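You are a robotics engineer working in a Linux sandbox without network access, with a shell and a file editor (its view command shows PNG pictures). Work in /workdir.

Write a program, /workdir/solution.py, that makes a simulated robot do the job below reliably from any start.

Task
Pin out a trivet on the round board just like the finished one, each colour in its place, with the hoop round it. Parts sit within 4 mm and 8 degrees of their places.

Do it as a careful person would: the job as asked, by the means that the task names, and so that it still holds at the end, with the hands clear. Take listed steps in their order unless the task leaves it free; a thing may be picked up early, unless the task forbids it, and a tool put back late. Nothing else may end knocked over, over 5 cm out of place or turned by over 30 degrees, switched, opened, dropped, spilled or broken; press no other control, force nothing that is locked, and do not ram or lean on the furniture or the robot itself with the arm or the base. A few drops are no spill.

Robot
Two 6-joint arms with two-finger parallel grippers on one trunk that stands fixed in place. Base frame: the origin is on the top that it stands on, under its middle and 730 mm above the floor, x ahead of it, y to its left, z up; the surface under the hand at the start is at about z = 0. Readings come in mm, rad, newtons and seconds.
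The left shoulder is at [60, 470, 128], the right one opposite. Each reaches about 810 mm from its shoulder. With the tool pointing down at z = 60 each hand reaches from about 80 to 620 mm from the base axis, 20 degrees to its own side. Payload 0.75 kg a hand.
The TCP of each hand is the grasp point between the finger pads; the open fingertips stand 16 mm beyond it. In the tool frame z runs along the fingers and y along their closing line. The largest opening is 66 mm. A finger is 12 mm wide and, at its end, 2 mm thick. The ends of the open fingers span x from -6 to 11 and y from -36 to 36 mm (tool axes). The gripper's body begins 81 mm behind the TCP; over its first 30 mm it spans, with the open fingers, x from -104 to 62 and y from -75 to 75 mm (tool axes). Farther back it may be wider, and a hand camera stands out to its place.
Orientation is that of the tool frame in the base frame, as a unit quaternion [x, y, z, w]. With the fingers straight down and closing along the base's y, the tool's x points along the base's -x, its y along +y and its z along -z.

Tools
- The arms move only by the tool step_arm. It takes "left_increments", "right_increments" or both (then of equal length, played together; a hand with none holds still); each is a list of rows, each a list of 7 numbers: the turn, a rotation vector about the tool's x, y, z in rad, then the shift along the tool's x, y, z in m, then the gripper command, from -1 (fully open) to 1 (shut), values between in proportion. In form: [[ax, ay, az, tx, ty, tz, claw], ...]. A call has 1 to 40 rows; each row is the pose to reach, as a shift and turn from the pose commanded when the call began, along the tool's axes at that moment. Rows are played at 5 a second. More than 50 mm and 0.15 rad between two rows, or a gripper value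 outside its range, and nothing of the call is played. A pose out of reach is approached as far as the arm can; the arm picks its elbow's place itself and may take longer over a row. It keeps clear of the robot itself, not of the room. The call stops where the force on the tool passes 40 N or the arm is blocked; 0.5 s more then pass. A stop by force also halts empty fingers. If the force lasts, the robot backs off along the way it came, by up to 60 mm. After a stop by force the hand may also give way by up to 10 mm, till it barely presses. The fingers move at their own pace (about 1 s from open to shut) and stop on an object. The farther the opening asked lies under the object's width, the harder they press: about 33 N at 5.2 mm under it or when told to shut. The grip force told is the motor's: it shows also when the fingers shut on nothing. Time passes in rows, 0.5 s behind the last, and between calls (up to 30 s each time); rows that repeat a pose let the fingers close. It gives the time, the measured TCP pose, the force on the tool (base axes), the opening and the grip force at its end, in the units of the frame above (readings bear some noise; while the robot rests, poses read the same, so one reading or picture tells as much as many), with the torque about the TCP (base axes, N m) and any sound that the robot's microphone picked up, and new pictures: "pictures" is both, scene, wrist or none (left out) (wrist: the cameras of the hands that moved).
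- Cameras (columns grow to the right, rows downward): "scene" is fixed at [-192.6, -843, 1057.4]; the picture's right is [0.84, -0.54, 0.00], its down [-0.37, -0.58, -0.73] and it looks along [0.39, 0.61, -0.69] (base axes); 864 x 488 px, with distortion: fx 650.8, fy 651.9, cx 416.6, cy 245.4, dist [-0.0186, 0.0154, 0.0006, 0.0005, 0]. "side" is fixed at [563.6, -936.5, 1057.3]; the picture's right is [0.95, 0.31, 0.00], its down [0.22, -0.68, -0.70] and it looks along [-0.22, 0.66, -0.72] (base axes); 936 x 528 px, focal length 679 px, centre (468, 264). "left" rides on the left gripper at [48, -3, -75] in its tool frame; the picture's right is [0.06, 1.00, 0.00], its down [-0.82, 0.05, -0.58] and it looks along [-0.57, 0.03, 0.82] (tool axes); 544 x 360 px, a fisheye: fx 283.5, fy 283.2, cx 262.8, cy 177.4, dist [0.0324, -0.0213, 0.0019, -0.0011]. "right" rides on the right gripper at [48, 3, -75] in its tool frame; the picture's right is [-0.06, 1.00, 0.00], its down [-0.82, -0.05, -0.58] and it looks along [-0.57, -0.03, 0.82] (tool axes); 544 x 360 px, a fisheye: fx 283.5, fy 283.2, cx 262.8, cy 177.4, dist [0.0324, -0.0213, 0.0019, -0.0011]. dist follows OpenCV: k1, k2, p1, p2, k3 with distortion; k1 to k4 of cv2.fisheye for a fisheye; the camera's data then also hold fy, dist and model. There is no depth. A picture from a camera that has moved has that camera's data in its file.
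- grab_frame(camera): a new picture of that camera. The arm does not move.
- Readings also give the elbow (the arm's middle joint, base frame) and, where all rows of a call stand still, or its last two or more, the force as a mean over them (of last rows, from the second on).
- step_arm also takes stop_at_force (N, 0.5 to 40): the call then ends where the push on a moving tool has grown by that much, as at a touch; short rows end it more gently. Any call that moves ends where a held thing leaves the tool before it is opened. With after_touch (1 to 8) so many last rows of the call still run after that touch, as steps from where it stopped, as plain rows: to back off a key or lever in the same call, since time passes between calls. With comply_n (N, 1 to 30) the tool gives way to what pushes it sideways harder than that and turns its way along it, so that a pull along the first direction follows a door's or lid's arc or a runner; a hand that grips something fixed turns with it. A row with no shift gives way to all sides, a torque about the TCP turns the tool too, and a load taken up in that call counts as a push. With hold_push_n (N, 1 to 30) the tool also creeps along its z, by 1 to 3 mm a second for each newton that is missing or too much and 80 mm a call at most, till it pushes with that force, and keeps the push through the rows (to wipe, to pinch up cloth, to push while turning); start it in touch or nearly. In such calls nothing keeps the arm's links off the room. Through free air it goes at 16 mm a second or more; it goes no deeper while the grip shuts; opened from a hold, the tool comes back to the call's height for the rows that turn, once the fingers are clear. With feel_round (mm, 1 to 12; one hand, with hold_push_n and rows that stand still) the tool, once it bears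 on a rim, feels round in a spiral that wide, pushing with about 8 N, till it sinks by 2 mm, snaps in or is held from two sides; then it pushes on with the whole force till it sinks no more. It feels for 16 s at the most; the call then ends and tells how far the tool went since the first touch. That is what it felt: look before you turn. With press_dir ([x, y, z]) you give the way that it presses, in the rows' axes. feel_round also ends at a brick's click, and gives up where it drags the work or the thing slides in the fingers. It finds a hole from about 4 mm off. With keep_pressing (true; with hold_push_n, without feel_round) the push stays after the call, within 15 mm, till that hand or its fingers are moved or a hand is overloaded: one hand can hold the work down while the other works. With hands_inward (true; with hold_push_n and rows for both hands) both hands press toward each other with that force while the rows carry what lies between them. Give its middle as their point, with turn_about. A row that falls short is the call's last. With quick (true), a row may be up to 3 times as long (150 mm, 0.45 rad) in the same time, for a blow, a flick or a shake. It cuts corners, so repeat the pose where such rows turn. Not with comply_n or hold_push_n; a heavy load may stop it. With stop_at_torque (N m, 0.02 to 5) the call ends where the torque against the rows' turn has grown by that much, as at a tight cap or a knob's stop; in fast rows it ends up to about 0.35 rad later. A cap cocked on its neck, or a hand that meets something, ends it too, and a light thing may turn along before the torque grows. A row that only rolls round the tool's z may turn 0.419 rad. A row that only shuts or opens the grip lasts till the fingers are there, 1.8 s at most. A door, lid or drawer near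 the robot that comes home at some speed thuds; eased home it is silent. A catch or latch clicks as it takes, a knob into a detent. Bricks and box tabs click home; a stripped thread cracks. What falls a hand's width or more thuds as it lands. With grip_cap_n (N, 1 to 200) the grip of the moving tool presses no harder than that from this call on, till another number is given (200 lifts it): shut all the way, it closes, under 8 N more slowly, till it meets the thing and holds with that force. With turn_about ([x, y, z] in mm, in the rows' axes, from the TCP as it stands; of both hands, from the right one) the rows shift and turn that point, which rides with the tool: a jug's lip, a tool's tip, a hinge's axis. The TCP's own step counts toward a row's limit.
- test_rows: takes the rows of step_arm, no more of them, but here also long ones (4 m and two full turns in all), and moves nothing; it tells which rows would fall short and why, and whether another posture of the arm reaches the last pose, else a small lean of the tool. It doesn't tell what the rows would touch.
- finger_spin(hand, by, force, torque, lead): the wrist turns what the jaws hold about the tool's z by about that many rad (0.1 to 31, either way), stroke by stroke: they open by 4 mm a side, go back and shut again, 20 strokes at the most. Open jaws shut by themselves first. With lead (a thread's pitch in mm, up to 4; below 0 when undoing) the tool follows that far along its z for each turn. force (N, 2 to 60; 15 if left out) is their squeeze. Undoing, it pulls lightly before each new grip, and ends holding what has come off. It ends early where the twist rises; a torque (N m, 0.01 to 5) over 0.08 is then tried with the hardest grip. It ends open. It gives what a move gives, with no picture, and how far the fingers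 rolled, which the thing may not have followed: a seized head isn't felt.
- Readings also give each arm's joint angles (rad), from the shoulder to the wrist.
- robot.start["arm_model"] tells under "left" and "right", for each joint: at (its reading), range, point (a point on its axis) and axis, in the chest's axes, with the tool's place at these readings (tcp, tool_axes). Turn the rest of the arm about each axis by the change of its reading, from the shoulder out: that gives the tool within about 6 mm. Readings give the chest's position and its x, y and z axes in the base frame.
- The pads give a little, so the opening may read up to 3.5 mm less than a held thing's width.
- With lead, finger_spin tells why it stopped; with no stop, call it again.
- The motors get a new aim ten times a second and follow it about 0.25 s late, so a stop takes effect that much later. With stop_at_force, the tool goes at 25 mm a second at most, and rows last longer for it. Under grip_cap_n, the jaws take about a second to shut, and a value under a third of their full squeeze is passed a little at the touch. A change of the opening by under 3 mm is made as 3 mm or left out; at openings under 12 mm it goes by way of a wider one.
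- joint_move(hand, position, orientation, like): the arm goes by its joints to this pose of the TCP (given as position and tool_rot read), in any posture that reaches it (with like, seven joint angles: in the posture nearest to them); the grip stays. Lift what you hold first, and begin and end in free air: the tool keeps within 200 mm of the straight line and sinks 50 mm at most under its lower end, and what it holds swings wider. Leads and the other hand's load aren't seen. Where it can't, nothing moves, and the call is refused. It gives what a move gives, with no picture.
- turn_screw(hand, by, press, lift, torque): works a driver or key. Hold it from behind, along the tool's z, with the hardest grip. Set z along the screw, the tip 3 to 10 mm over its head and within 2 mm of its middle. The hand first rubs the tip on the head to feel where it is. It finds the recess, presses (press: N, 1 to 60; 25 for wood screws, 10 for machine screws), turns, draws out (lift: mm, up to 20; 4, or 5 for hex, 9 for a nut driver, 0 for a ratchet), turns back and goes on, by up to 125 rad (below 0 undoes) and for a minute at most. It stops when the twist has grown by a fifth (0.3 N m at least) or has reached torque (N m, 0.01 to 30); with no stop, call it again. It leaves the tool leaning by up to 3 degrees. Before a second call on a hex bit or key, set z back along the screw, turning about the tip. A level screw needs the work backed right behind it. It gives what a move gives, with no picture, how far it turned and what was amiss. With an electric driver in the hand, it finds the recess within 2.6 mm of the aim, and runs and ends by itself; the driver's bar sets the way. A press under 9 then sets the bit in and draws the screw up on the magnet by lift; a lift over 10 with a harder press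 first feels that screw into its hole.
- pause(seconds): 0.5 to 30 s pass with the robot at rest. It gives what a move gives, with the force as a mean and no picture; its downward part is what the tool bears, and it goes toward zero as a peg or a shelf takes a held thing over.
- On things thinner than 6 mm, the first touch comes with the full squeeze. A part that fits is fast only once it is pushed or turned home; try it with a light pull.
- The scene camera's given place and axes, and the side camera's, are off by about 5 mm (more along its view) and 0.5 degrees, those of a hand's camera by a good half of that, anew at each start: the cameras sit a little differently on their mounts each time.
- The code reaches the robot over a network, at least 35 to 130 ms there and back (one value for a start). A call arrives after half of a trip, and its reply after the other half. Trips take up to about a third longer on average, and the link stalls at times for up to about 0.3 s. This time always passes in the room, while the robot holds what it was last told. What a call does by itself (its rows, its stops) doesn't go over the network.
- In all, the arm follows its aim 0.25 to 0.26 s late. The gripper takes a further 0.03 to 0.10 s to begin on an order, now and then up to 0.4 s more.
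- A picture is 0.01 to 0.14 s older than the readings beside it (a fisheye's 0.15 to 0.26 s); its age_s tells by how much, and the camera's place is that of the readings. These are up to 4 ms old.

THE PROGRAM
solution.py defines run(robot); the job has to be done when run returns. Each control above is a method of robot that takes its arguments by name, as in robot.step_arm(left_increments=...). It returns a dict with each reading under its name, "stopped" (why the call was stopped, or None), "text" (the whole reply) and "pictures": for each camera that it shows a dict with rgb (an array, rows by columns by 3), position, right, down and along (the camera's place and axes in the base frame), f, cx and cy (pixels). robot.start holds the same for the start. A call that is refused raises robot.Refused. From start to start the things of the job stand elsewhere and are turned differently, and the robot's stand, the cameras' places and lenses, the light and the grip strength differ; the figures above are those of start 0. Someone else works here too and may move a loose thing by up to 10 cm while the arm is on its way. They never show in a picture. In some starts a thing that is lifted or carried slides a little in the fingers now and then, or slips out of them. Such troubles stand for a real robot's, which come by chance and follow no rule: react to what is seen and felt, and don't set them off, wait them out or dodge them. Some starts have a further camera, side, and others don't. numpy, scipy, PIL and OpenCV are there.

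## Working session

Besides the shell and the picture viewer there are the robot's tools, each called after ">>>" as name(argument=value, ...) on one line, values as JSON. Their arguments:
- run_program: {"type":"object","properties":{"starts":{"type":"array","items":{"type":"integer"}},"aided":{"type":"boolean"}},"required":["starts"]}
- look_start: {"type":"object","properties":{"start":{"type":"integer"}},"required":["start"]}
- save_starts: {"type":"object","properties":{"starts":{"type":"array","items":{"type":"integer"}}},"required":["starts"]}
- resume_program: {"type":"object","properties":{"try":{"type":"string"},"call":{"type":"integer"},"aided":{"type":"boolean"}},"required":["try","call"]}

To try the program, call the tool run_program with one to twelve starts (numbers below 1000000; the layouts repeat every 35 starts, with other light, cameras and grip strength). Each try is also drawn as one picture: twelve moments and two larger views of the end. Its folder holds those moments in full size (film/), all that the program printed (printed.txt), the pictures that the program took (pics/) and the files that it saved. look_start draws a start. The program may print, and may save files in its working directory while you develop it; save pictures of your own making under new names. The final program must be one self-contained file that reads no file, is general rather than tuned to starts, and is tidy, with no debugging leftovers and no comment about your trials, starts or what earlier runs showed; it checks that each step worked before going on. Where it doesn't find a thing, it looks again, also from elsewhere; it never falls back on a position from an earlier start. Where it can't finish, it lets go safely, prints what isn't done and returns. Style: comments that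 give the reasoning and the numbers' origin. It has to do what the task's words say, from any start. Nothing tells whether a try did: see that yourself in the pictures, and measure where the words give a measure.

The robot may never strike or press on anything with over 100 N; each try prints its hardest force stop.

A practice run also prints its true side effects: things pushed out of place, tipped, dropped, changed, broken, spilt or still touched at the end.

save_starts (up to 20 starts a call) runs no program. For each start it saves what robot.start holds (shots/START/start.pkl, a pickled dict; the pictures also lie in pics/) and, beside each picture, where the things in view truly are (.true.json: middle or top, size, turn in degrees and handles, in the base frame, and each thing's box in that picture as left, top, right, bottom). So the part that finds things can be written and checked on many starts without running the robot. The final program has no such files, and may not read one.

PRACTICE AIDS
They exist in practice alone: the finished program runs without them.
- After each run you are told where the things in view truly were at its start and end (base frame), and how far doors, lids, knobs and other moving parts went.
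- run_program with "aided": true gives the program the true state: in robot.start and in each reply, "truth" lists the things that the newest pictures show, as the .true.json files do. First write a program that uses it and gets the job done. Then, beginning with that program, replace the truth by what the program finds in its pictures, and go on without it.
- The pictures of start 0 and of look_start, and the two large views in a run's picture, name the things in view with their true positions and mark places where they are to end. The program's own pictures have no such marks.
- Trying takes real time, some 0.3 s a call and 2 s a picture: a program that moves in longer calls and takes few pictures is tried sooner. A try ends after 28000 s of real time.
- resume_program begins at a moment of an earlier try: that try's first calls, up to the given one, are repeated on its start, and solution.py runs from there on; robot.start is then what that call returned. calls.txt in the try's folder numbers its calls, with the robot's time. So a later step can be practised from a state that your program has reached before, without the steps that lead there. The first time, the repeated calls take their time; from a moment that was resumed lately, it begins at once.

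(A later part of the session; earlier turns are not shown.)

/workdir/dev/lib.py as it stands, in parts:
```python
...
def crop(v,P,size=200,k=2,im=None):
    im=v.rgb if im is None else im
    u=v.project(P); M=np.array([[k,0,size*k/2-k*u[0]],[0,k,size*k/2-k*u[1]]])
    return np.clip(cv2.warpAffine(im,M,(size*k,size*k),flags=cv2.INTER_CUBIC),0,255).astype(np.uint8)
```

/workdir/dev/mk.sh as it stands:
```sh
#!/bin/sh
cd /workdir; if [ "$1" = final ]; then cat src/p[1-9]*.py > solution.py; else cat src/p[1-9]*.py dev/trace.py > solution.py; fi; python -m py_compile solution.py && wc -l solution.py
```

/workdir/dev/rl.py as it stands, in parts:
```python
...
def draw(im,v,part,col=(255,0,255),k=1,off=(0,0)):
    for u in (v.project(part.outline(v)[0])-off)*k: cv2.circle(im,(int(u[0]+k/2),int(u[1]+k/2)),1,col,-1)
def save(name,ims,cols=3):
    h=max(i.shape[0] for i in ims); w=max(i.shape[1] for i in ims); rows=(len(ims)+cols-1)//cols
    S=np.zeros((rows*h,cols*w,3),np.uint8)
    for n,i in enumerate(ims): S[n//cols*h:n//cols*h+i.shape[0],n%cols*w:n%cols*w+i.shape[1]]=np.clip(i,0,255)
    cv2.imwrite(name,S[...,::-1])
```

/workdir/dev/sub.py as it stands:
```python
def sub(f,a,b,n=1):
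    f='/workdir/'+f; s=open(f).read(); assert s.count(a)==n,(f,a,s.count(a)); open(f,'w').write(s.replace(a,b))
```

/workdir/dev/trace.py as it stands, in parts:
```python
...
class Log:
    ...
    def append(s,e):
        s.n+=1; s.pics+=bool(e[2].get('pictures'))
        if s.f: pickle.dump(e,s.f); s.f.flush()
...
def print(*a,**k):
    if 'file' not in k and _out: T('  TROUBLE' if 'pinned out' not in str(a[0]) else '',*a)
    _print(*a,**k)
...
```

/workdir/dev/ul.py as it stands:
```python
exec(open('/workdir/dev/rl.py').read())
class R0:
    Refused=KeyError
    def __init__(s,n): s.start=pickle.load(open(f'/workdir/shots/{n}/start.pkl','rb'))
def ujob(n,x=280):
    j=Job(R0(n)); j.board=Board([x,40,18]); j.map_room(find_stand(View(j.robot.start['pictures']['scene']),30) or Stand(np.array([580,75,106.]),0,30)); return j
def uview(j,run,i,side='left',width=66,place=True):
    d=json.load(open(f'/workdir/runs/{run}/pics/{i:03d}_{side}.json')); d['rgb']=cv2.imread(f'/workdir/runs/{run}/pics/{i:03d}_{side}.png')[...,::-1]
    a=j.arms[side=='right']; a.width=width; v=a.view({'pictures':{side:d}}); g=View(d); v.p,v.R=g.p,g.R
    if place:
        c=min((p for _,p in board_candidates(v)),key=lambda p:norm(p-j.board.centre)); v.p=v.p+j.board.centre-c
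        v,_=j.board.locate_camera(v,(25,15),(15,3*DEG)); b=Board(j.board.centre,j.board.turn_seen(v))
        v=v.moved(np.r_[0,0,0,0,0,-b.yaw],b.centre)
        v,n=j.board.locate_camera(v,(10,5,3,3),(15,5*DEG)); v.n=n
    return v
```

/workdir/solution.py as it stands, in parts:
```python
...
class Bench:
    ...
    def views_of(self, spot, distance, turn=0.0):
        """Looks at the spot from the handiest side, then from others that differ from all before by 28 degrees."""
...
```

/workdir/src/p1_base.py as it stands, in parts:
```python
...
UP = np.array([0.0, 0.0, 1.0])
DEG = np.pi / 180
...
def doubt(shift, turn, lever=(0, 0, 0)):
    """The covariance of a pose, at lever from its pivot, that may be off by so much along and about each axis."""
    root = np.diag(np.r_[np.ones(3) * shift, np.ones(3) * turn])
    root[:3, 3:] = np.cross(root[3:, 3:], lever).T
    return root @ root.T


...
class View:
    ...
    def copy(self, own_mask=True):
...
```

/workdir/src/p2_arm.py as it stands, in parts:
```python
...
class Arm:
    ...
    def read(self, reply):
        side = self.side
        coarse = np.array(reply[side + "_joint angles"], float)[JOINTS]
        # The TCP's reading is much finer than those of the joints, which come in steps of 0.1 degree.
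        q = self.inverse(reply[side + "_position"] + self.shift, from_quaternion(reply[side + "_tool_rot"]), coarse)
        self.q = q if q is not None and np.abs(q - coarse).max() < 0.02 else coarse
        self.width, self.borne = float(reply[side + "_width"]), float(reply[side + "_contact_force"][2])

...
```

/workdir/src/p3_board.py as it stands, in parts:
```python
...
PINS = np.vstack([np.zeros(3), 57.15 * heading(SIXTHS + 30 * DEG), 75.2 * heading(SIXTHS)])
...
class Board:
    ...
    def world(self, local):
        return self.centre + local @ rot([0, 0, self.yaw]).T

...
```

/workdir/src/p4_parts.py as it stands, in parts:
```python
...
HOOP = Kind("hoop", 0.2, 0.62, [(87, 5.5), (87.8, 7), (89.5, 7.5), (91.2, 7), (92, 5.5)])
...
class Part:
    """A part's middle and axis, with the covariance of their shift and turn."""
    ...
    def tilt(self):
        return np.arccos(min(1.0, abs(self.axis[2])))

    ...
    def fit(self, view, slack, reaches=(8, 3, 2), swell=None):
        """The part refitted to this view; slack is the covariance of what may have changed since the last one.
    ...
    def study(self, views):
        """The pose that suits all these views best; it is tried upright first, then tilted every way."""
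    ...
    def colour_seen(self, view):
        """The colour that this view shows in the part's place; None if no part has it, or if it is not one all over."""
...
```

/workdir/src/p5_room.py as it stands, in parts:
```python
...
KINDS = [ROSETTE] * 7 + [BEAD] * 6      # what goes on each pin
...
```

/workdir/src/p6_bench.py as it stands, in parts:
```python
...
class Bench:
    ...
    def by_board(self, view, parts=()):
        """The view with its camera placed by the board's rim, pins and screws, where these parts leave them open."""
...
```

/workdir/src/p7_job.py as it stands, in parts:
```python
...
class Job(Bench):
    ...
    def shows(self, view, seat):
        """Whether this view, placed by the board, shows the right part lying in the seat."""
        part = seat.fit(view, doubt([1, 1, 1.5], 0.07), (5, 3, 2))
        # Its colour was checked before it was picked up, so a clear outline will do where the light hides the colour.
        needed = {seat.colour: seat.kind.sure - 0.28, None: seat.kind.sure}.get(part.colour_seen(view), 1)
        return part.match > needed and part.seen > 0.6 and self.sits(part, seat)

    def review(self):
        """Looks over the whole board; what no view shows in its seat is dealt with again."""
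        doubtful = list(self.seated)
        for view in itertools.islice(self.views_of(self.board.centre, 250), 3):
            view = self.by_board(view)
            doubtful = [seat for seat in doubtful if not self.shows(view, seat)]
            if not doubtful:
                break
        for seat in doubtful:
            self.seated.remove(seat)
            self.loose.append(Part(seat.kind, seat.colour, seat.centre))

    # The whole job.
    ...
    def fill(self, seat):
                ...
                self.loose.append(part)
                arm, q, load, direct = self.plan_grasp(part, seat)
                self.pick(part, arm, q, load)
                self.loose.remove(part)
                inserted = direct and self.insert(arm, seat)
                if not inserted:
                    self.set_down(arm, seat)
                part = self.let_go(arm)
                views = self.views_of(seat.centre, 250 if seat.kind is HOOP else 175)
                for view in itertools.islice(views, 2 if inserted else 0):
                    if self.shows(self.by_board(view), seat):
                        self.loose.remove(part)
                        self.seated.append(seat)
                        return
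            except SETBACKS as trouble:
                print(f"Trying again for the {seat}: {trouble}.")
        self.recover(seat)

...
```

View /workdir/t.png

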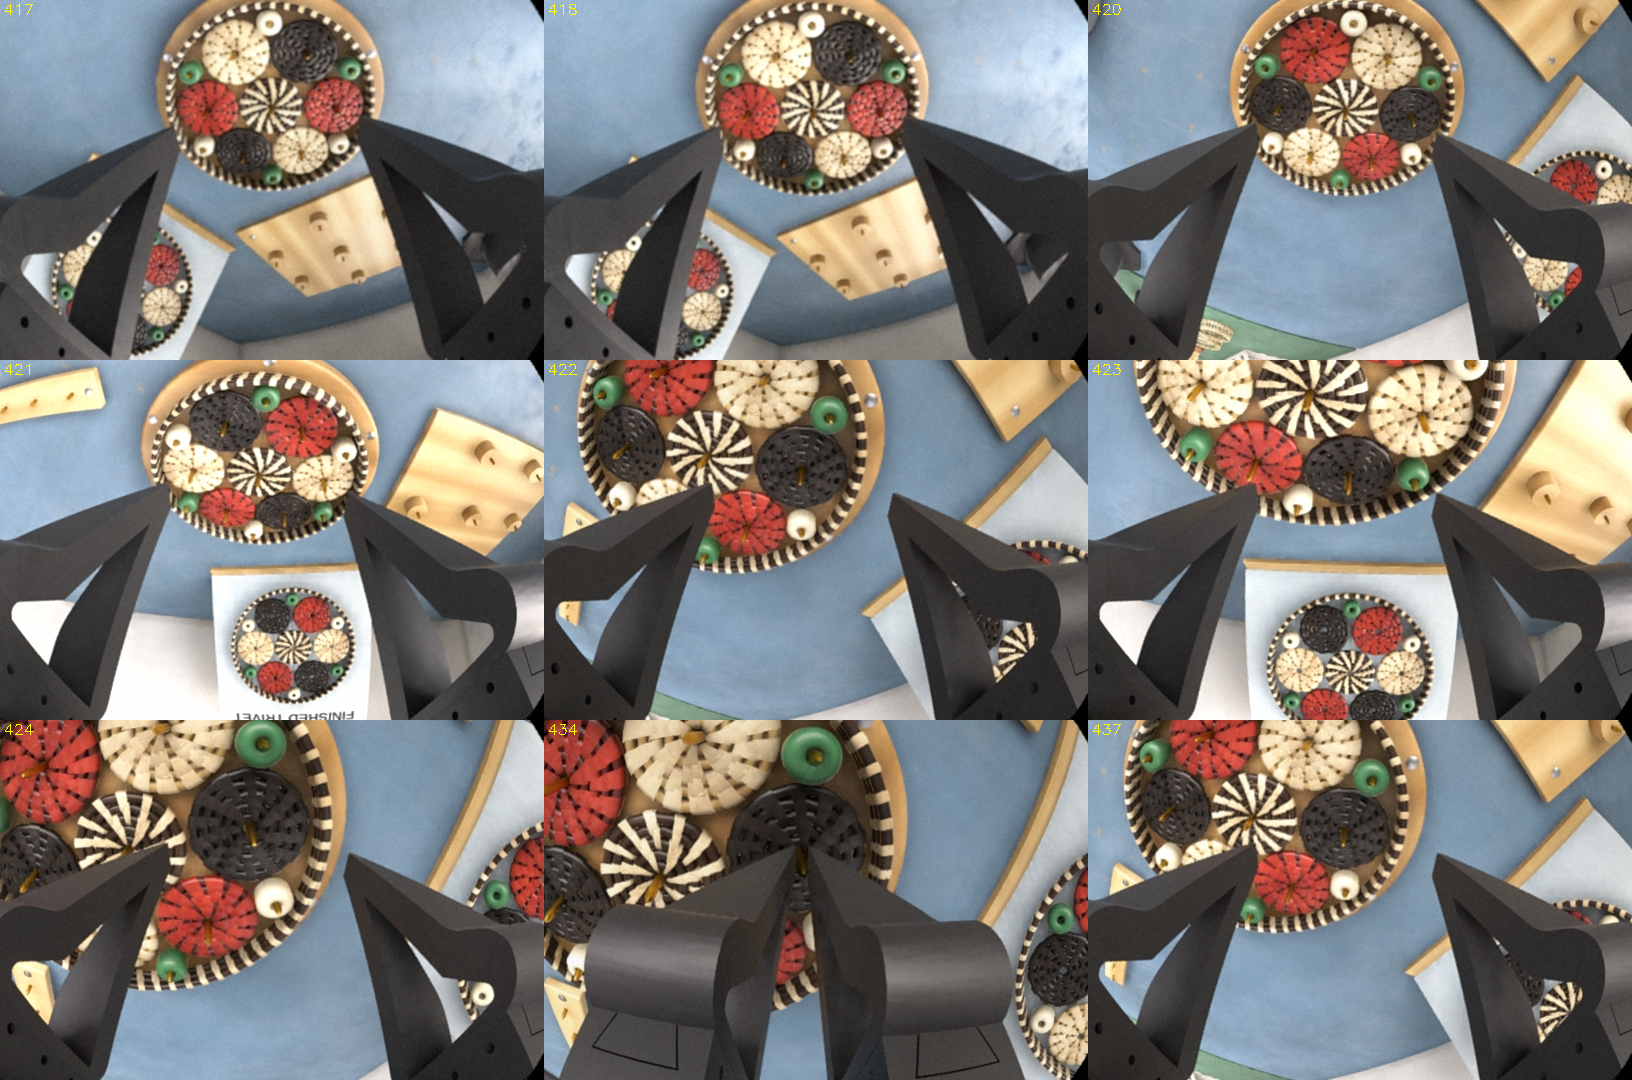

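```bash
cd /workdir; cat > /tmp/b.py <<'EOF'
exec(open('/workdir/dev/ul.py').read())
import os
j=ujob(3518,330)
cols=['striped','black','cream','red','black','cream','red']+['cream','green']*3
S=[Part(k,c,p+k.half*UP) for k,c,p in zip(KINDS,cols,j.board.world(PINS))]+[Part(HOOP,'striped',j.board.centre+HOOP.half*UP)]
j.seated=S
V={}
for i in (418,420,421,422,423,437,438,446,447):
    side='left' if os.path.exists(f'runs/026_start3518/pics/{i:03d}_left.png') else 'right'
    v=V[i]=uview(j,'026_start3518',i,side); v=V[i]=j.by_board(v)
    out=[]
    for s in (S[1],S[4]):
        p=s.fit(v, doubt([1, 1, 1.5], 0.07), (5, 3, 2))
        out.append(f"m{p.match:.2f} s{p.seen:.2f} {p.colour_seen(v)} off{(p.centre-s.centre).round(1)} t{p.tilt()/DEG:.1f} sw{p.swell:.1f} {j.shows(v,s)}")
    print(i,v.p.round(),' | '.join(out))
ims=[]
for a,b in ((422,423),(437,438),(446,447)):
    p=S[1].study([V[a],V[b]]); print(a,b,(p.centre-S[1].centre).round(1),p.tilt()/DEG,p.match)
    for v in (V[a],V[b]):
        im=v.rgb.copy()*1.6; draw(im,v,p); draw(im,v,S[1],(0,255,0)); ims.append(crop(v,p.centre,140,3,im))
save('t.png',ims)
EOF
python /tmp/b.py
```

```text
418 [278. -56. 245.] m0.69 s1.00 black off[ 0.2 -0.5  0.1] t5.6 sw0.7 False | m0.64 s1.00 black off[0.6 0.2 0.2] t0.7 sw0.1 True
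420 [274. 133. 243.] m0.64 s1.00 black off[-0.3 -0.1 -0. ] t5.9 sw0.1 False | m0.67 s0.82 black off[ 0.6 -0.7  0.8] t1.6 sw0.2 True
421 [177.  34. 215.] m0.67 s1.00 black off[-2.4 -0.7 -0.9] t10.4 sw1.1 False | m0.66 s1.00 black off[ 2.4 -0.7  1.3] t6.3 sw0.1 False
422 [331. 124. 178.] m0.61 s1.00 black off[-0.3 -0.7  1. ] t2.5 sw0.4 True | m0.60 s1.00 black off[ 0.6 -0.6  0.5] t3.5 sw0.0 True
423 [ 84. -92. 132.] m0.53 s0.25 None off[-0.  -0.5 -2. ] t62.1 sw0.1 False | m0.52 s0.19 None off[-0.2  9.3 -0.1] t28.8 sw0.0 False
437 [330. 128. 180.] m0.66 s1.00 black off[-0.2 -0.7  1.1] t2.9 sw0.4 True | m0.60 s1.00 black off[ 0.5 -0.5  0.4] t3.1 sw0.0 True
438 [ 78. -23. 108.] m0.00 s0.00 None off[0. 0. 0.] t0.0 sw0.0 False | m0.03 s0.54 None off[-0.1  0.  -0.2] t0.7 sw0.0 False
446 [ 261. -234.  147.] m0.33 s0.89 None off[8.4 0.  1.9] t17.8 sw0.3 False | m0.07 s0.39 None off[-0.4 -0.3 -1.7] t1.9 sw0.1 False
447 [331. 126. 180.] m0.61 s1.00 black off[-0.2 -1.   0.9] t1.9 sw0.3 True | m0.69 s0.86 black off[ 0.2 -0.1  0.2] t2.4 sw0.1 True
422 423 [-0.9 -0.1  1.8] 7.181781011842829 0.39791147483915346
437 438 [ -2.4 -18.3 -18.3] 51.03847106871483 0.1976810608305914
446 447 [ 1.8 -0.3  2.8] 14.50619839235968 0.46536787313706185
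```

View /workdir/t.png

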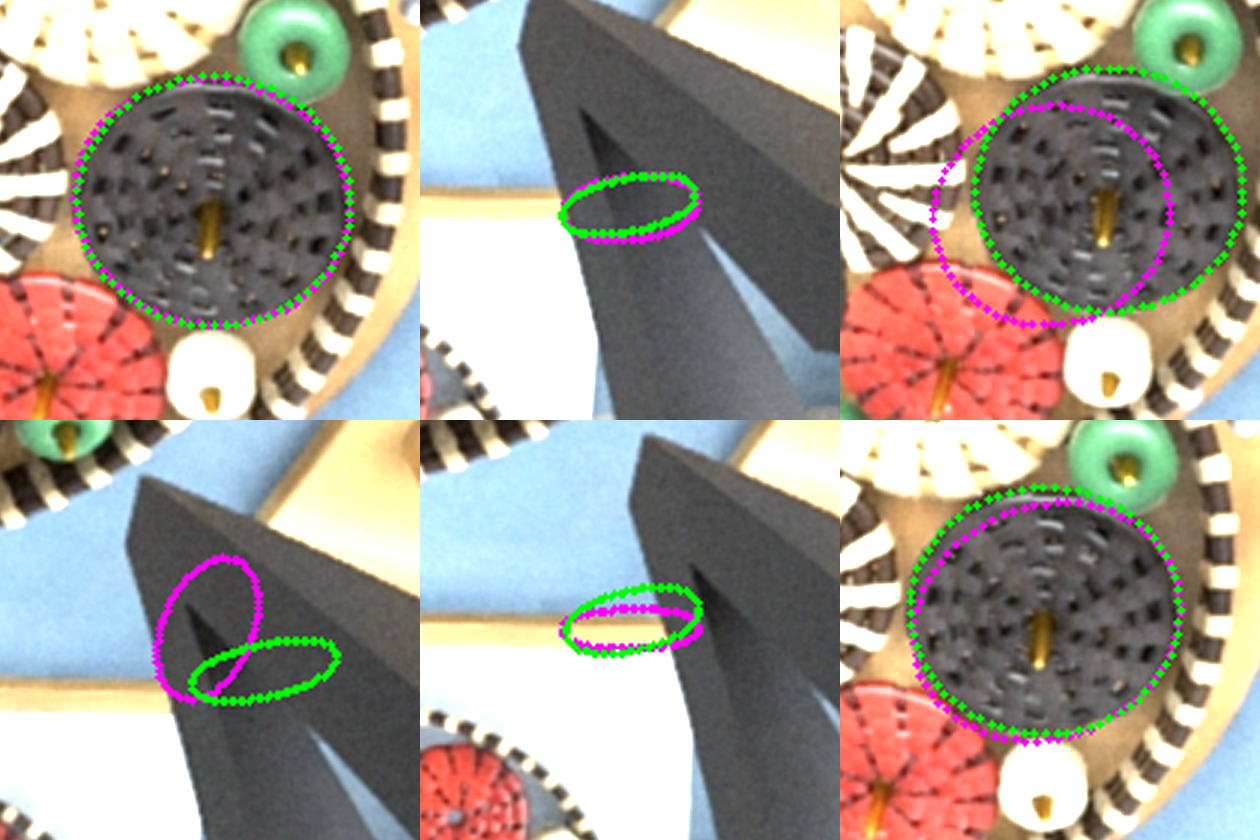

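```bash
cd /workdir; cat > /tmp/e.py <<'EOF'
exec(open('/workdir/dev/sub.py').read())
sub('src/p7_job.py','''    def review(self):
''','''    def confirm(self, seat, looks):
        """Whether a close look from one of so many sides shows the seat filled."""
        views = self.views_of(seat.centre, 250 if seat.kind is HOOP else 175)
        return any(self.shows(self.by_board(view), seat) for view in itertools.islice(views, looks))

    def review(self):
''')
sub('src/p7_job.py','''        for seat in doubtful:
            self.seated.remove(seat)
            self.loose.append(Part(seat.kind, seat.colour, seat.centre))
''','''        # From afar the faint outline of a dark part in shade leaves its tilt unsure, so a close look decides.
        for seat in doubtful:
            if not self.confirm(seat, 3):
                self.seated.remove(seat)
                self.loose.append(Part(seat.kind, seat.colour, seat.centre))
''')
sub('src/p7_job.py','''                views = self.views_of(seat.centre, 250 if seat.kind is HOOP else 175)
                for view in itertools.islice(views, 2 if inserted else 0):
                    if self.shows(self.by_board(view), seat):
                        self.loose.remove(part)
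                        self.seated.append(seat)
                        return
''','''                if inserted and self.confirm(seat, 2):
                    self.loose.remove(part)
                    self.seated.append(seat)
                    return
''')
EOF
python /tmp/e.py; dev/mk.sh final; awk 'length>120' solution.py; diff bak/solution_c11.py solution.py
```

```text
2037 solution.py
1879a1880,1884
>     def confirm(self, seat, looks):
>         """Whether a close look from one of so many sides shows the seat filled."""
>         views = self.views_of(seat.centre, 250 if seat.kind is HOOP else 175)
>         return any(self.shows(self.by_board(view), seat) for view in itertools.islice(views, looks))
> 
1887a1893
>         # From afar the faint outline of a dark part in shade leaves its tilt unsure, so a close look decides.
1889,1890c1895,1897
<             self.seated.remove(seat)
<             self.loose.append(Part(seat.kind, seat.colour, seat.centre))
---
>             if not self.confirm(seat, 3):
>                 self.seated.remove(seat)
>                 self.loose.append(Part(seat.kind, seat.colour, seat.centre))
1978,1983c1985,1988
<                 views = self.views_of(seat.centre, 250 if seat.kind is HOOP else 175)
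<                 for view in itertools.islice(views, 2 if inserted else 0):
<                     if self.shows(self.by_board(view), seat):
<                         self.loose.remove(part)
<                         self.seated.append(seat)
<                         return
---
>                 if inserted and self.confirm(seat, 2):
>                     self.loose.remove(part)
>                     self.seated.append(seat)
>                     return
```

>>> run_program(starts=[3518,4025,4028,4030,4033,4036,4039,4042,4045,4048,4054,4057])

```text
start 3518: the program ran to its end; ended at 902 s after 375 calls; force stops 0; side effects: none; picture: runs/028_start3518/film.png
truly, at the start (base frame, mm): striped rosette middle [448.0, 344.0, 25.0], turned 90.0 degrees; cream rosette middle [272.0, 344.0, 25.0], turned 90.0 degrees; red rosette middle [272.0, 256.0, 25.0], turned 90.0 degrees; black rosette middle [360.0, 388.0, 25.0], turned 90.0 degrees; cream rosette middle [447.0, 255.0, 25.0], turned 90.0 degrees; red rosette middle [360.0, 300.0, 25.0], turned 90.0 degrees; black rosette middle [360.0, 212.0, 25.0], turned 90.0 degrees; green bead middle [177.0, 74.0, 8.0], turned -47.0 degrees; cream bead middle [253.0, -410.0, 8.0], turned 35.0 degrees; green bead middle [421.0, -47.0, 8.0], turned -175.0 degrees; cream bead middle [340.0, -123.0, 8.0], turned -179.0 degrees; green bead middle [179.0, -263.0, 8.0], turned -99.0 degrees; cream bead middle [39.0, -264.0, 8.0], turned 82.0 degrees; striped border hoop middle [561.0, -170.0, 8.0], turned 165.0 degrees; finished trivet middle [607.0, 116.0, 114.0], turned -79.0 degrees
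truly, at the end (base frame, mm): striped rosette middle [331.0, 40.0, 21.0], turned 55.0 degrees; cream rosette middle [330.0, -17.0, 21.0], turned 71.0 degrees; red rosette middle [281.0, 68.0, 21.0], turned 62.0 degrees; black rosette middle [280.0, 12.0, 21.0], turned 51.0 degrees; cream rosette middle [330.0, 98.0, 21.0], turned 110.0 degrees; red rosette middle [380.0, 12.0, 21.0], turned 41.0 degrees; black rosette middle [380.0, 69.0, 21.0], turned 85.0 degrees; green bead middle [255.0, 40.0, 26.0], turned -47.0 degrees; cream bead middle [292.0, -25.0, 26.0], turned 116.0 degrees; green bead middle [367.0, 106.0, 26.0], turned -179.0 degrees; cream bead middle [406.0, 40.0, 26.0], turned -178.0 degrees; green bead middle [368.0, -26.0, 26.0], turned -106.0 degrees; cream bead middle [292.0, 105.0, 26.0], turned 17.0 degrees; striped border hoop middle [331.0, 41.0, 26.0], turned -158.0 degrees; black lantern band middle [215.0, -715.0, 15.0], turned -90.0 degrees; narrow openwork band middle [390.0, -720.0, 15.0], turned -90.0 degrees
The trivet is pinned out, with the hoop round it.

start 4025: the program ran to its end; ended at 944 s after 371 calls; force stops 0; side effects: none; picture: runs/028_start4025/film.png
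truly, at the start (base frame, mm): striped rosette middle [398.0, 344.0, 25.0], turned 90.0 degrees; cream rosette middle [222.0, 344.0, 25.0], turned 90.0 degrees; red rosette middle [222.0, 256.0, 25.0], turned 90.0 degrees; black rosette middle [310.0, 388.0, 25.0], turned 90.0 degrees; cream rosette middle [398.0, 256.0, 25.0], turned 99.0 degrees; red rosette middle [310.0, 300.0, 25.0], turned 90.0 degrees; black rosette middle [310.0, 212.0, 25.0], turned 90.0 degrees; green bead middle [132.0, -230.0, 8.0], turned -6.0 degrees; cream bead middle [144.0, -56.0, 8.0], turned -158.0 degrees; green bead middle [274.0, -117.0, 8.0], turned 129.0 degrees; cream bead middle [14.0, -81.0, 8.0], turned -123.0 degrees; green bead middle [256.0, -270.0, 8.0], turned 85.0 degrees; cream bead middle [91.0, -231.0, 8.0], turned 117.0 degrees; striped border hoop middle [481.0, -249.0, 8.0], turned -158.0 degrees; finished trivet middle [568.0, 86.0, 114.0], turned -84.0 degrees
truly, at the end (base frame, mm): striped rosette middle [280.0, 39.0, 21.0], turned 49.0 degrees; cream rosette middle [280.0, -17.0, 21.0], turned 78.0 degrees; red rosette middle [230.0, 68.0, 21.0], turned 80.0 degrees; black rosette middle [230.0, 11.0, 21.0], turned 41.0 degrees; cream rosette middle [280.0, 98.0, 21.0], turned 73.0 degrees; red rosette middle [330.0, 11.0, 21.0], turned 39.0 degrees; black rosette middle [329.0, 68.0, 21.0], turned 78.0 degrees; green bead middle [204.0, 39.0, 26.0], turned -32.0 degrees; cream bead middle [355.0, 40.0, 26.0], turned -147.0 degrees; green bead middle [318.0, 106.0, 26.0], turned 145.0 degrees; cream bead middle [243.0, 106.0, 26.0], turned -114.0 degrees; green bead middle [317.0, -25.0, 26.0], turned 94.0 degrees; cream bead middle [243.0,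 -25.0, 26.0], turned 98.0 degrees; striped border hoop middle [280.0, 40.0, 26.0], turned -113.0 degrees; black lantern band middle [165.0, -715.0, 15.0], turned -90.0 degrees; narrow openwork band middle [340.0, -720.0, 15.0], turned -90.0 degrees
Trying again for the striped hoop: the striped hoop is no longer where it was.
Trying again for the striped hoop: the striped hoop is no longer where it was.
The trivet is pinned out, with the hoop round it.

start 4028: the program ran to its end; ended at 960 s after 362 calls; force stops 0; side effects: none; picture: runs/028_start4028/film.png
truly, at the start (base frame, mm): striped rosette middle [398.0, 344.0, 25.0], turned 90.0 degrees; cream rosette middle [222.0, 344.0, 25.0], turned 90.0 degrees; red rosette middle [222.0, 256.0, 25.0], turned 90.0 degrees; black rosette middle [310.0, 388.0, 25.0], turned 90.0 degrees; cream rosette middle [398.0, 256.0, 25.0], turned 90.0 degrees; red rosette middle [310.0, 300.0, 25.0], turned 90.0 degrees; black rosette middle [310.0, 212.0, 25.0], turned 90.0 degrees; green bead middle [111.0, 63.0, 8.0], turned 67.0 degrees; cream bead middle [225.0, 142.0, 8.0], turned -30.0 degrees; green bead middle [137.0, -97.0, 8.0], turned 0.0 degrees; cream bead middle [182.0, -63.0, 8.0], turned 48.0 degrees; green bead middle [100.0, -231.0, 8.0], turned 44.0 degrees; cream bead middle [100.0, -290.0, 8.0], turned -169.0 degrees; striped border hoop middle [428.0, -349.0, 8.0], turned 61.0 degrees; narrow openwork band middle [340.0, -720.0, 15.0], turned -90.0 degrees; black lantern band middle [165.0, -715.0, 15.0], turned -90.0 degrees
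truly, at the end (base frame, mm): striped rosette middle [281.0, 41.0, 21.0], turned 51.0 degrees; cream rosette middle [279.0, -18.0, 21.0], turned 96.0 degrees; red rosette middle [230.0, 69.0, 21.0], turned 65.0 degrees; black rosette middle [230.0, 12.0, 21.0], turned 42.0 degrees; cream rosette middle [281.0, 97.0, 21.0], turned 73.0 degrees; red rosette middle [329.0, 11.0, 21.0], turned 56.0 degrees; black rosette middle [330.0, 68.0, 21.0], turned 79.0 degrees; green bead middle [318.0, 105.0, 26.0], turned 19.0 degrees; cream bead middle [355.0, 40.0, 26.0], turned -41.0 degrees; green bead middle [204.0, 40.0, 26.0], turned 1.0 degrees; cream bead middle [243.0, 105.0, 26.0], turned 69.0 degrees; green bead middle [317.0, -25.0, 26.0], turned 54.0 degrees; cream bead middle [243.0, -25.0, 26.0], turned -119.0 degrees; striped border hoop middle [280.0, 40.0, 26.0], turned 135.0 degrees; black lantern band middle [165.0, -715.0, 15.0], turned -90.0 degrees; narrow openwork band middle [340.0, -720.0, 15.0], turned -90.0 degrees
Trying again for the cream bead: the cream bead is no longer where it was.
The trivet is pinned out, with the hoop round it.

start 4030: the program ran to its end; ended at 882 s after 363 calls; force stops 0; side effects: none; picture: runs/028_start4030/film.png
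truly, at the start (base frame, mm): striped rosette middle [398.0, 344.0, 25.0], turned 90.0 degrees; cream rosette middle [222.0, 344.0, 25.0], turned 90.0 degrees; red rosette middle [222.0, 256.0, 25.0], turned 90.0 degrees; black rosette middle [310.0, 388.0, 25.0], turned 90.0 degrees; cream rosette middle [398.0, 256.0, 25.0], turned 90.0 degrees; red rosette middle [310.0, 300.0, 25.0], turned 90.0 degrees; black rosette middle [311.0, 212.0, 25.0], turned 84.0 degrees; green bead middle [343.0, -446.0, 8.0], turned 51.0 degrees; cream bead middle [421.0, -14.0, 8.0], turned -18.0 degrees; green bead middle [181.0, -49.0, 8.0], turned 30.0 degrees; cream bead middle [137.0, -31.0, 8.0], turned -2.0 degrees; green bead middle [60.0, -185.0, 8.0], turned -71.0 degrees; cream bead middle [286.0, -312.0, 8.0], turned -15.0 degrees; striped border hoop middle [406.0, -171.0, 8.0], turned 93.0 degrees; finished trivet middle [580.0, 75.0, 114.0], turned -83.0 degrees
truly, at the end (base frame, mm): striped rosette middle [280.0, 40.0, 21.0], turned 47.0 degrees; cream rosette middle [280.0, -17.0, 21.0], turned 77.0 degrees; red rosette middle [231.0, 69.0, 21.0], turned 78.0 degrees; black rosette middle [231.0, 11.0, 21.0], turned 41.0 degrees; cream rosette middle [280.0, 97.0, 21.0], turned 70.0 degrees; red rosette middle [330.0, 11.0, 21.0], turned 41.0 degrees; black rosette middle [330.0, 69.0, 21.0], turned 80.0 degrees; green bead middle [318.0, -25.0, 26.0], turned 108.0 degrees; cream bead middle [355.0, 40.0, 26.0], turned -10.0 degrees; green bead middle [317.0, 105.0, 26.0], turned 76.0 degrees; cream bead middle [243.0, 105.0, 26.0], turned -18.0 degrees; green bead middle [205.0, 40.0, 26.0], turned -88.0 degrees; cream bead middle [242.0, -25.0,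 26.0], turned 13.0 degrees; striped border hoop middle [280.0, 39.0, 26.0], turned 152.0 degrees; black lantern band middle [165.0, -715.0, 15.0], turned -90.0 degrees; narrow openwork band middle [340.0, -720.0, 15.0], turned -90.0 degrees
The trivet is pinned out, with the hoop round it.

start 4033: the program ran to its end; ended at 1007 s after 391 calls; force stops 0; side effects: none; picture: runs/028_start4033/film.png
truly, at the start (base frame, mm): striped rosette middle [398.0, 344.0, 25.0], turned 90.0 degrees; cream rosette middle [222.0, 344.0, 25.0], turned 90.0 degrees; red rosette middle [222.0, 256.0, 25.0], turned 90.0 degrees; black rosette middle [310.0, 388.0, 25.0], turned 90.0 degrees; cream rosette middle [397.0, 256.0, 25.0], turned 86.0 degrees; red rosette middle [310.0, 300.0, 25.0], turned 90.0 degrees; black rosette middle [310.0, 212.0, 25.0], turned 90.0 degrees; green bead middle [26.0, -268.0, 8.0], turned 17.0 degrees; cream bead middle [426.0, 1.0, 8.0], turned 2.0 degrees; green bead middle [150.0, 64.0, 8.0], turned 146.0 degrees; cream bead middle [435.0, -361.0, 8.0], turned -95.0 degrees; green bead middle [223.0, -415.0, 8.0], turned 102.0 degrees; cream bead middle [302.0, -344.0, 8.0], turned 176.0 degrees; striped border hoop middle [413.0, -215.0, 8.0], turned 93.0 degrees; finished trivet middle [551.0, 91.0, 114.0], turned -89.0 degrees
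truly, at the end (base frame, mm): striped rosette middle [280.0, 39.0, 21.0], turned 43.0 degrees; cream rosette middle [280.0, -17.0, 21.0], turned 92.0 degrees; red rosette middle [230.0, 69.0, 21.0], turned 69.0 degrees; black rosette middle [230.0, 11.0, 21.0], turned 34.0 degrees; cream rosette middle [280.0, 97.0, 21.0], turned 96.0 degrees; red rosette middle [330.0, 11.0, 21.0], turned 54.0 degrees; black rosette middle [329.0, 69.0, 21.0], turned 80.0 degrees; green bead middle [204.0, 40.0, 26.0], turned -5.0 degrees; cream bead middle [355.0, 41.0, 26.0], turned 42.0 degrees; green bead middle [318.0, 105.0, 26.0], turned 125.0 degrees; cream bead middle [243.0, -26.0, 26.0], turned -52.0 degrees; green bead middle [318.0, -25.0, 26.0], turned -159.0 degrees; cream bead middle [242.0, 106.0, 26.0], turned -134.0 degrees; striped border hoop middle [281.0, 41.0, 26.0], turned 157.0 degrees; narrow openwork band middle [340.0, -720.0, 15.0], turned -90.0 degrees; black lantern band middle [165.0, -715.0, 15.0], turned -90.0 degrees
Trying again for the cream bead: the cream bead is no longer where it was.
Trying again for the green bead: the green bead is no longer where it was.
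The trivet is pinned out, with the hoop round it.

start 4036: the program ran to its end; ended at 945 s after 356 calls; force stops 0; side effects: none; picture: runs/028_start4036/film.png
truly, at the start (base frame, mm): striped rosette middle [398.0, 344.0, 25.0], turned 90.0 degrees; cream rosette middle [222.0, 344.0, 25.0], turned 90.0 degrees; red rosette middle [222.0, 256.0, 25.0], turned 90.0 degrees; black rosette middle [310.0, 387.0, 25.0], turned 92.0 degrees; cream rosette middle [398.0, 256.0, 25.0], turned 90.0 degrees; red rosette middle [310.0, 300.0, 25.0], turned 90.0 degrees; black rosette middle [310.0, 212.0, 25.0], turned 90.0 degrees; green bead middle [139.0, -222.0, 8.0], turned 106.0 degrees; cream bead middle [398.0, -44.0, 8.0], turned 70.0 degrees; green bead middle [261.0, -87.0, 8.0], turned 113.0 degrees; cream bead middle [257.0, -406.0, 8.0], turned 47.0 degrees; green bead middle [303.0, -185.0, 8.0], turned 130.0 degrees; cream bead middle [272.0, -254.0, 8.0], turned -86.0 degrees; striped border hoop middle [509.0, -267.0, 8.0], turned 73.0 degrees; finished trivet middle [560.0, 13.0, 114.0], turned -102.0 degrees
truly, at the end (base frame, mm): striped rosette middle [281.0, 40.0, 21.0], turned 46.0 degrees; cream rosette middle [280.0, -17.0, 21.0], turned 81.0 degrees; red rosette middle [230.0, 69.0, 21.0], turned 60.0 degrees; black rosette middle [230.0, 12.0, 21.0], turned 37.0 degrees; cream rosette middle [280.0, 97.0, 21.0], turned 74.0 degrees; red rosette middle [330.0, 12.0, 21.0], turned 54.0 degrees; black rosette middle [330.0, 69.0, 21.0], turned 78.0 degrees; green bead middle [318.0, -25.0, 26.0], turned 82.0 degrees; cream bead middle [356.0, 40.0, 26.0], turned 92.0 degrees; green bead middle [318.0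, 105.0, 26.0], turned 85.0 degrees; cream bead middle [242.0, -26.0, 26.0], turned 83.0 degrees; green bead middle [204.0, 40.0, 26.0], turned 153.0 degrees; cream bead middle [243.0, 106.0, 26.0], turned -56.0 degrees; striped border hoop middle [280.0, 39.0, 26.0], turned 99.0 degrees; black lantern band middle [165.0, -715.0, 15.0], turned -90.0 degrees; narrow openwork band middle [340.0, -720.0, 15.0], turned -90.0 degrees
Trying again for the green bead: the green bead is no longer where it was.
Trying again for the striped hoop: the right arm was stopped: stopped in row 5 (right hand): the held thing left the tool; the commanded pose is now the measured one.
Trying again for the striped hoop: the right arm was stopped: stopped in row 5 (right hand): the held thing left the tool; the commanded pose is now the measured one.
The trivet is pinned out, with the hoop round it.

start 4039: the program ran to its end; ended at 914 s after 358 calls; force stops 0; side effects: none; picture: runs/028_start4039/film.png
truly, at the start (base frame, mm): striped rosette middle [398.0, 344.0, 25.0], turned 90.0 degrees; cream rosette middle [222.0, 344.0, 25.0], turned 90.0 degrees; red rosette middle [222.0, 256.0, 25.0], turned 90.0 degrees; black rosette middle [310.0, 388.0, 25.0], turned 90.0 degrees; cream rosette middle [398.0, 256.0, 25.0], turned 90.0 degrees; red rosette middle [310.0, 300.0, 25.0], turned 90.0 degrees; black rosette middle [310.0, 212.0, 25.0], turned 90.0 degrees; green bead middle [160.0, -290.0, 8.0], turned -96.0 degrees; cream bead middle [126.0, 89.0, 8.0], turned 45.0 degrees; green bead middle [468.0, 28.0, 8.0], turned -172.0 degrees; cream bead middle [91.0, -60.0, 8.0], turned -83.0 degrees; green bead middle [265.0, -186.0, 8.0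], turned -135.0 degrees; cream bead middle [208.0, -52.0, 8.0], turned -60.0 degrees; striped border hoop middle [439.0, -203.0, 8.0], turned -171.0 degrees; finished trivet middle [553.0, 178.0, 114.0], turned -91.0 degrees
truly, at the end (base frame, mm): striped rosette middle [279.0, 40.0, 21.0], turned 47.0 degrees; cream rosette middle [280.0, -17.0, 21.0], turned 82.0 degrees; red rosette middle [231.0, 68.0, 21.0], turned 58.0 degrees; black rosette middle [230.0, 12.0, 21.0], turned 44.0 degrees; cream rosette middle [280.0, 97.0, 21.0], turned 83.0 degrees; red rosette middle [329.0, 11.0, 21.0], turned 45.0 degrees; black rosette middle [330.0, 69.0, 21.0], turned 82.0 degrees; green bead middle [318.0, -25.0, 26.0], turned -93.0 degrees; cream bead middle [243.0, 106.0, 26.0], turned 70.0 degrees; green bead middle [317.0, 105.0, 26.0], turned 167.0 degrees; cream bead middle [242.0, -25.0, 26.0], turned 21.0 degrees; green bead middle [205.0, 40.0, 26.0], turned -110.0 degrees; cream bead middle [355.0, 40.0, 26.0], turned -61.0 degrees; striped border hoop middle [280.0, 40.0, 26.0], turned -114.0 degrees; black lantern band middle [165.0, -715.0, 15.0], turned -90.0 degrees; narrow openwork band middle [340.0, -720.0, 15.0], turned -90.0 degrees
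The trivet is pinned out, with the hoop round it.

start 4042: the program ran to its end; ended at 943 s after 342 calls; force stops 0; side effects: none; picture: runs/028_start4042/film.png
truly, at the start (base frame, mm): striped rosette middle [448.0, 344.0, 25.0], turned 90.0 degrees; cream rosette middle [272.0, 344.0, 25.0], turned 90.0 degrees; red rosette middle [272.0, 256.0, 25.0], turned 90.0 degrees; black rosette middle [360.0, 388.0, 25.0], turned 90.0 degrees; cream rosette middle [448.0, 256.0, 25.0], turned 90.0 degrees; red rosette middle [360.0, 300.0, 25.0], turned 90.0 degrees; black rosette middle [360.0, 212.0, 25.0], turned 90.0 degrees; green bead middle [265.0, -409.0, 8.0], turned -139.0 degrees; cream bead middle [171.0, -279.0, 8.0], turned 83.0 degrees; green bead middle [171.0, 31.0, 8.0], turned 100.0 degrees; cream bead middle [377.0, -76.0, 8.0], turned -82.0 degrees; green bead middle [250.0, -85.0, 10.0], turned -131.0 degrees; cream bead middle [206.0, -12.0, 8.0], turned 83.0 degrees; striped border hoop middle [454.0, -324.0, 8.0], turned -111.0 degrees; narrow openwork band middle [390.0, -720.0, 15.0], turned -90.0 degrees; black lantern band middle [215.0, -715.0, 15.0], turned -90.0 degrees
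truly, at the end (base frame, mm): striped rosette middle [330.0, 40.0, 21.0], turned 50.0 degrees; cream rosette middle [330.0, -17.0, 21.0], turned 66.0 degrees; red rosette middle [281.0, 68.0, 21.0], turned 69.0 degrees; black rosette middle [280.0, 11.0, 21.0], turned 45.0 degrees; cream rosette middle [330.0, 98.0, 21.0], turned 69.0 degrees; red rosette middle [380.0, 12.0, 21.0], turned 45.0 degrees; black rosette middle [379.0, 69.0, 21.0], turned 81.0 degrees; green bead middle [367.0, -26.0, 26.0], turned -97.0 degrees; cream bead middle [293.0, -25.0, 26.0], turned 1.0 degrees; green bead middle [367.0, 105.0, 26.0], turned 124.0 degrees; cream bead middle [405.0, 40.0, 26.0], turned -106.0 degrees; green bead middle [255.0, 40.0, 26.0], turned -55.0 degrees; cream bead middle [292.0, 105.0, 26.0], turned 140.0 degrees; striped border hoop middle [330.0, 41.0, 26.0], turned -104.0 degrees; black lantern band middle [215.0, -715.0, 15.0], turned -90.0 degrees; narrow openwork band middle [390.0, -720.0, 15.0], turned -90.0 degrees
Trying again for the cream bead: the cream bead is no longer where it was.
The trivet is pinned out, with the hoop round it.

start 4045: the program ran to its end; ended at 964 s after 387 calls; force stops 0; side effects: none; picture: runs/028_start4045/film.png
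truly, at the start (base frame, mm): striped rosette middle [399.0, 344.0, 25.0], turned 87.0 degrees; cream rosette middle [222.0, 344.0, 25.0], turned 90.0 degrees; red rosette middle [222.0, 256.0, 25.0], turned 90.0 degrees; black rosette middle [310.0, 388.0, 25.0], turned 90.0 degrees; cream rosette middle [398.0, 256.0, 25.0], turned 90.0 degrees; red rosette middle [310.0, 300.0, 25.0], turned 90.0 degrees; black rosette middle [310.0, 212.0, 25.0], turned 90.0 degrees; green bead middle [91.0, -9.0, 8.0], turned -131.0 degrees; cream bead middle [106.0, -299.0, 8.0], turned 56.0 degrees; green bead middle [174.0, -51.0, 8.0], turned 51.0 degrees; cream bead middle [208.0, -308.0, 18.0], turned 162.0 degrees; green bead middle [250.0, -389.0, 8.0], turned 53.0 degrees; cream bead middle [315.0, -127.0, 8.0], turned -110.0 degrees; striped border hoop middle [400.0, -287.0, 8.0], turned -14.0 degrees; finished trivet middle [526.0, 14.0, 114.0], turned -65.0 degrees
truly, at the end (base frame, mm): striped rosette middle [280.0, 41.0, 21.0], turned 50.0 degrees; cream rosette middle [280.0, -17.0, 21.0], turned 86.0 degrees; red rosette middle [230.0, 69.0, 21.0], turned 69.0 degrees; black rosette middle [230.0, 11.0, 21.0], turned 38.0 degrees; cream rosette middle [280.0, 97.0, 21.0], turned 76.0 degrees; red rosette middle [330.0, 12.0, 21.0], turned 51.0 degrees; black rosette middle [329.0, 69.0, 21.0], turned 105.0 degrees; green bead middle [205.0, 40.0, 26.0], turned -67.0 degrees; cream bead middle [242.0, -25.0, 26.0], turned 46.0 degrees; green bead middle [317.0, 105.0, 26.0], turned 71.0 degrees; cream bead middle [242.0, 105.0, 26.0], turned 135.0 degrees; green bead middle [317.0, -25.0, 26.0], turned 79.0 degrees; cream bead middle [355.0, 40.0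, 26.0], turned -105.0 degrees; striped border hoop middle [281.0, 38.0, 26.0], turned 63.0 degrees; narrow openwork band middle [340.0, -720.0, 15.0], turned -90.0 degrees; black lantern band middle [165.0, -715.0, 15.0], turned -90.0 degrees
The trivet is pinned out, with the hoop round it.

start 4048: the program ran to its end; ended at 936 s after 350 calls; force stops 0; side effects: none; picture: runs/028_start4048/film.png
truly, at the start (base frame, mm): striped rosette middle [398.0, 344.0, 25.0], turned 90.0 degrees; cream rosette middle [222.0, 344.0, 25.0], turned 90.0 degrees; red rosette middle [222.0, 256.0, 25.0], turned 90.0 degrees; black rosette middle [310.0, 388.0, 25.0], turned 90.0 degrees; cream rosette middle [398.0, 256.0, 25.0], turned 90.0 degrees; red rosette middle [310.0, 300.0, 25.0], turned 90.0 degrees; black rosette middle [310.0, 212.0, 25.0], turned 90.0 degrees; green bead middle [229.0, -412.0, 8.0], turned -96.0 degrees; cream bead middle [268.0, -323.0, 8.0], turned -108.0 degrees; green bead middle [292.0, -84.0, 8.0], turned -65.0 degrees; cream bead middle [254.0, -133.0, 8.0], turned 126.0 degrees; green bead middle [136.0, -311.0, 8.0], turned -61.0 degrees; cream bead middle [179.0, -371.0, 10.0], turned 136.0 degrees; striped border hoop middle [485.0, -252.0, 8.0], turned 167.0 degrees; finished trivet middle [552.0, 58.0, 114.0], turned -81.0 degrees
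truly, at the end (base frame, mm): striped rosette middle [280.0, 40.0, 21.0], turned 46.0 degrees; cream rosette middle [280.0, -17.0, 21.0], turned 88.0 degrees; red rosette middle [230.0, 69.0, 21.0], turned 61.0 degrees; black rosette middle [231.0, 12.0, 21.0], turned 43.0 degrees; cream rosette middle [280.0, 97.0, 21.0], turned 75.0 degrees; red rosette middle [330.0, 11.0, 21.0], turned 34.0 degrees; black rosette middle [329.0, 68.0, 21.0], turned 78.0 degrees; green bead middle [317.0, -25.0, 26.0], turned -53.0 degrees; cream bead middle [242.0, 106.0, 26.0], turned -73.0 degrees; green bead middle [318.0, 105.0, 26.0], turned -38.0 degrees; cream bead middle [355.0, 40.0, 26.0], turned 109.0 degrees; green bead middle [205.0, 40.0, 26.0], turned 14.0 degrees; cream bead middle [243.0, -25.0, 26.0], turned 135.0 degrees; striped border hoop middle [280.0, 40.0, 26.0], turned -116.0 degrees; black lantern band middle [165.0, -715.0, 15.0], turned -90.0 degrees; narrow openwork band middle [340.0, -720.0, 15.0], turned -90.0 degrees
The trivet is pinned out, with the hoop round it.

start 4054: the program ran to its end; ended at 1046 s after 382 calls; force stops 0; side effects: none; picture: runs/028_start4054/film.png
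truly, at the start (base frame, mm): striped rosette middle [398.0, 344.0, 25.0], turned 90.0 degrees; cream rosette middle [222.0, 344.0, 25.0], turned 90.0 degrees; red rosette middle [222.0, 256.0, 25.0], turned 90.0 degrees; black rosette middle [310.0, 388.0, 25.0], turned 90.0 degrees; cream rosette middle [398.0, 256.0, 25.0], turned 90.0 degrees; red rosette middle [310.0, 300.0, 25.0], turned 90.0 degrees; black rosette middle [310.0, 212.0, 25.0], turned 90.0 degrees; green bead middle [389.0, 84.0, 8.0], turned -123.0 degrees; cream bead middle [106.0, 114.0, 8.0], turned -21.0 degrees; green bead middle [101.0, -32.0, 8.0], turned 6.0 degrees; cream bead middle [170.0, 3.0, 8.0], turned 121.0 degrees; green bead middle [272.0, -309.0, 8.0], turned 160.0 degrees; cream bead middle [105.0, -73.0, 8.0], turned 76.0 degrees; striped border hoop middle [501.0, -219.0, 8.0], turned -7.0 degrees; narrow openwork band middle [340.0, -720.0, 15.0], turned -90.0 degrees; black lantern band middle [165.0, -715.0, 15.0], turned -90.0 degrees
truly, at the end (base frame, mm): striped rosette middle [280.0, 39.0, 21.0], turned 47.0 degrees; cream rosette middle [280.0, -17.0, 21.0], turned 90.0 degrees; red rosette middle [231.0, 68.0, 21.0], turned 71.0 degrees; black rosette middle [230.0, 11.0, 21.0], turned 43.0 degrees; cream rosette middle [280.0, 98.0, 21.0], turned 68.0 degrees; red rosette middle [330.0, 12.0, 21.0], turned 34.0 degrees; black rosette middle [330.0, 68.0, 21.0], turned -12.0 degrees; green bead middle [317.0, 105.0, 26.0], turned 79.0 degrees; cream bead middle [243.0, 106.0, 26.0], turned -8.0 degrees; green bead middle [204.0, 40.0, 26.0], turned -16.0 degrees; cream bead middle [355.0, 40.0, 26.0], turned 159.0 degrees; green bead middle [318.0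, -25.0, 26.0], turned -175.0 degrees; cream bead middle [242.0, -26.0, 26.0], turned 131.0 degrees; striped border hoop middle [280.0, 40.0, 26.0], turned 47.0 degrees; narrow openwork band middle [340.0, -720.0, 15.0], turned -90.0 degrees; black lantern band middle [165.0, -715.0, 15.0], turned -90.0 degrees
Trying again for the black rosette: the left arm was stopped: stopped in row 15 (left hand): the held thing left the tool; the commanded pose is now the measured one.
Trying again for the cream bead: the cream bead is no longer where it was.
The trivet is pinned out, with the hoop round it.

start 4057: the program ran to its end; ended at 852 s after 338 calls; force stops 0; side effects: none; picture: runs/028_start4057/film.png
truly, at the start (base frame, mm): striped rosette middle [348.0, 344.0, 25.0], turned 90.0 degrees; cream rosette middle [172.0, 344.0, 25.0], turned 90.0 degrees; red rosette middle [172.0, 256.0, 25.0], turned 90.0 degrees; black rosette middle [260.0, 388.0, 25.0], turned 90.0 degrees; cream rosette middle [348.0, 256.0, 25.0], turned 90.0 degrees; red rosette middle [260.0, 300.0, 25.0], turned 90.0 degrees; black rosette middle [260.0, 212.0, 25.0], turned 90.0 degrees; green bead middle [306.0, -203.0, 8.0], turned -20.0 degrees; cream bead middle [310.0, -72.0, 8.0], turned 101.0 degrees; green bead middle [83.0, 98.0, 8.0], turned -147.0 degrees; cream bead middle [354.0, 53.0, 8.0], turned -178.0 degrees; green bead middle [19.0, -224.0, 8.0], turned -72.0 degrees; cream bead middle [285.0, -421.0, 8.0], turned 85.0 degrees; striped border hoop middle [499.0, -195.0, 8.0], turned -65.0 degrees; finished trivet middle [532.0, 70.0, 114.0], turned -88.0 degrees
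truly, at the end (base frame, mm): striped rosette middle [230.0, 40.0, 21.0], turned 43.0 degrees; cream rosette middle [230.0, -17.0, 21.0], turned 92.0 degrees; red rosette middle [181.0, 69.0, 21.0], turned 74.0 degrees; black rosette middle [181.0, 12.0, 21.0], turned 41.0 degrees; cream rosette middle [230.0, 97.0, 21.0], turned 83.0 degrees; red rosette middle [280.0, 12.0, 21.0], turned 52.0 degrees; black rosette middle [280.0, 69.0, 21.0], turned 85.0 degrees; green bead middle [155.0, 40.0, 26.0], turned 14.0 degrees; cream bead middle [193.0, 105.0, 26.0], turned 95.0 degrees; green bead middle [268.0, 105.0, 26.0], turned 141.0 degrees; cream bead middle [305.0, 39.0, 26.0], turned 137.0 degrees; green bead middle [267.0, -26.0, 26.0], turned -98.0 degrees; cream bead middle [192.0, -25.0, 26.0], turned 141.0 degrees; striped border hoop middle [229.0, 39.0, 26.0], turned -35.0 degrees; narrow openwork band middle [290.0, -720.0, 15.0], turned -90.0 degrees; black lantern band middle [115.0, -715.0, 15.0], turned -90.0 degrees
The trivet is pinned out, with the hoop round it.
```

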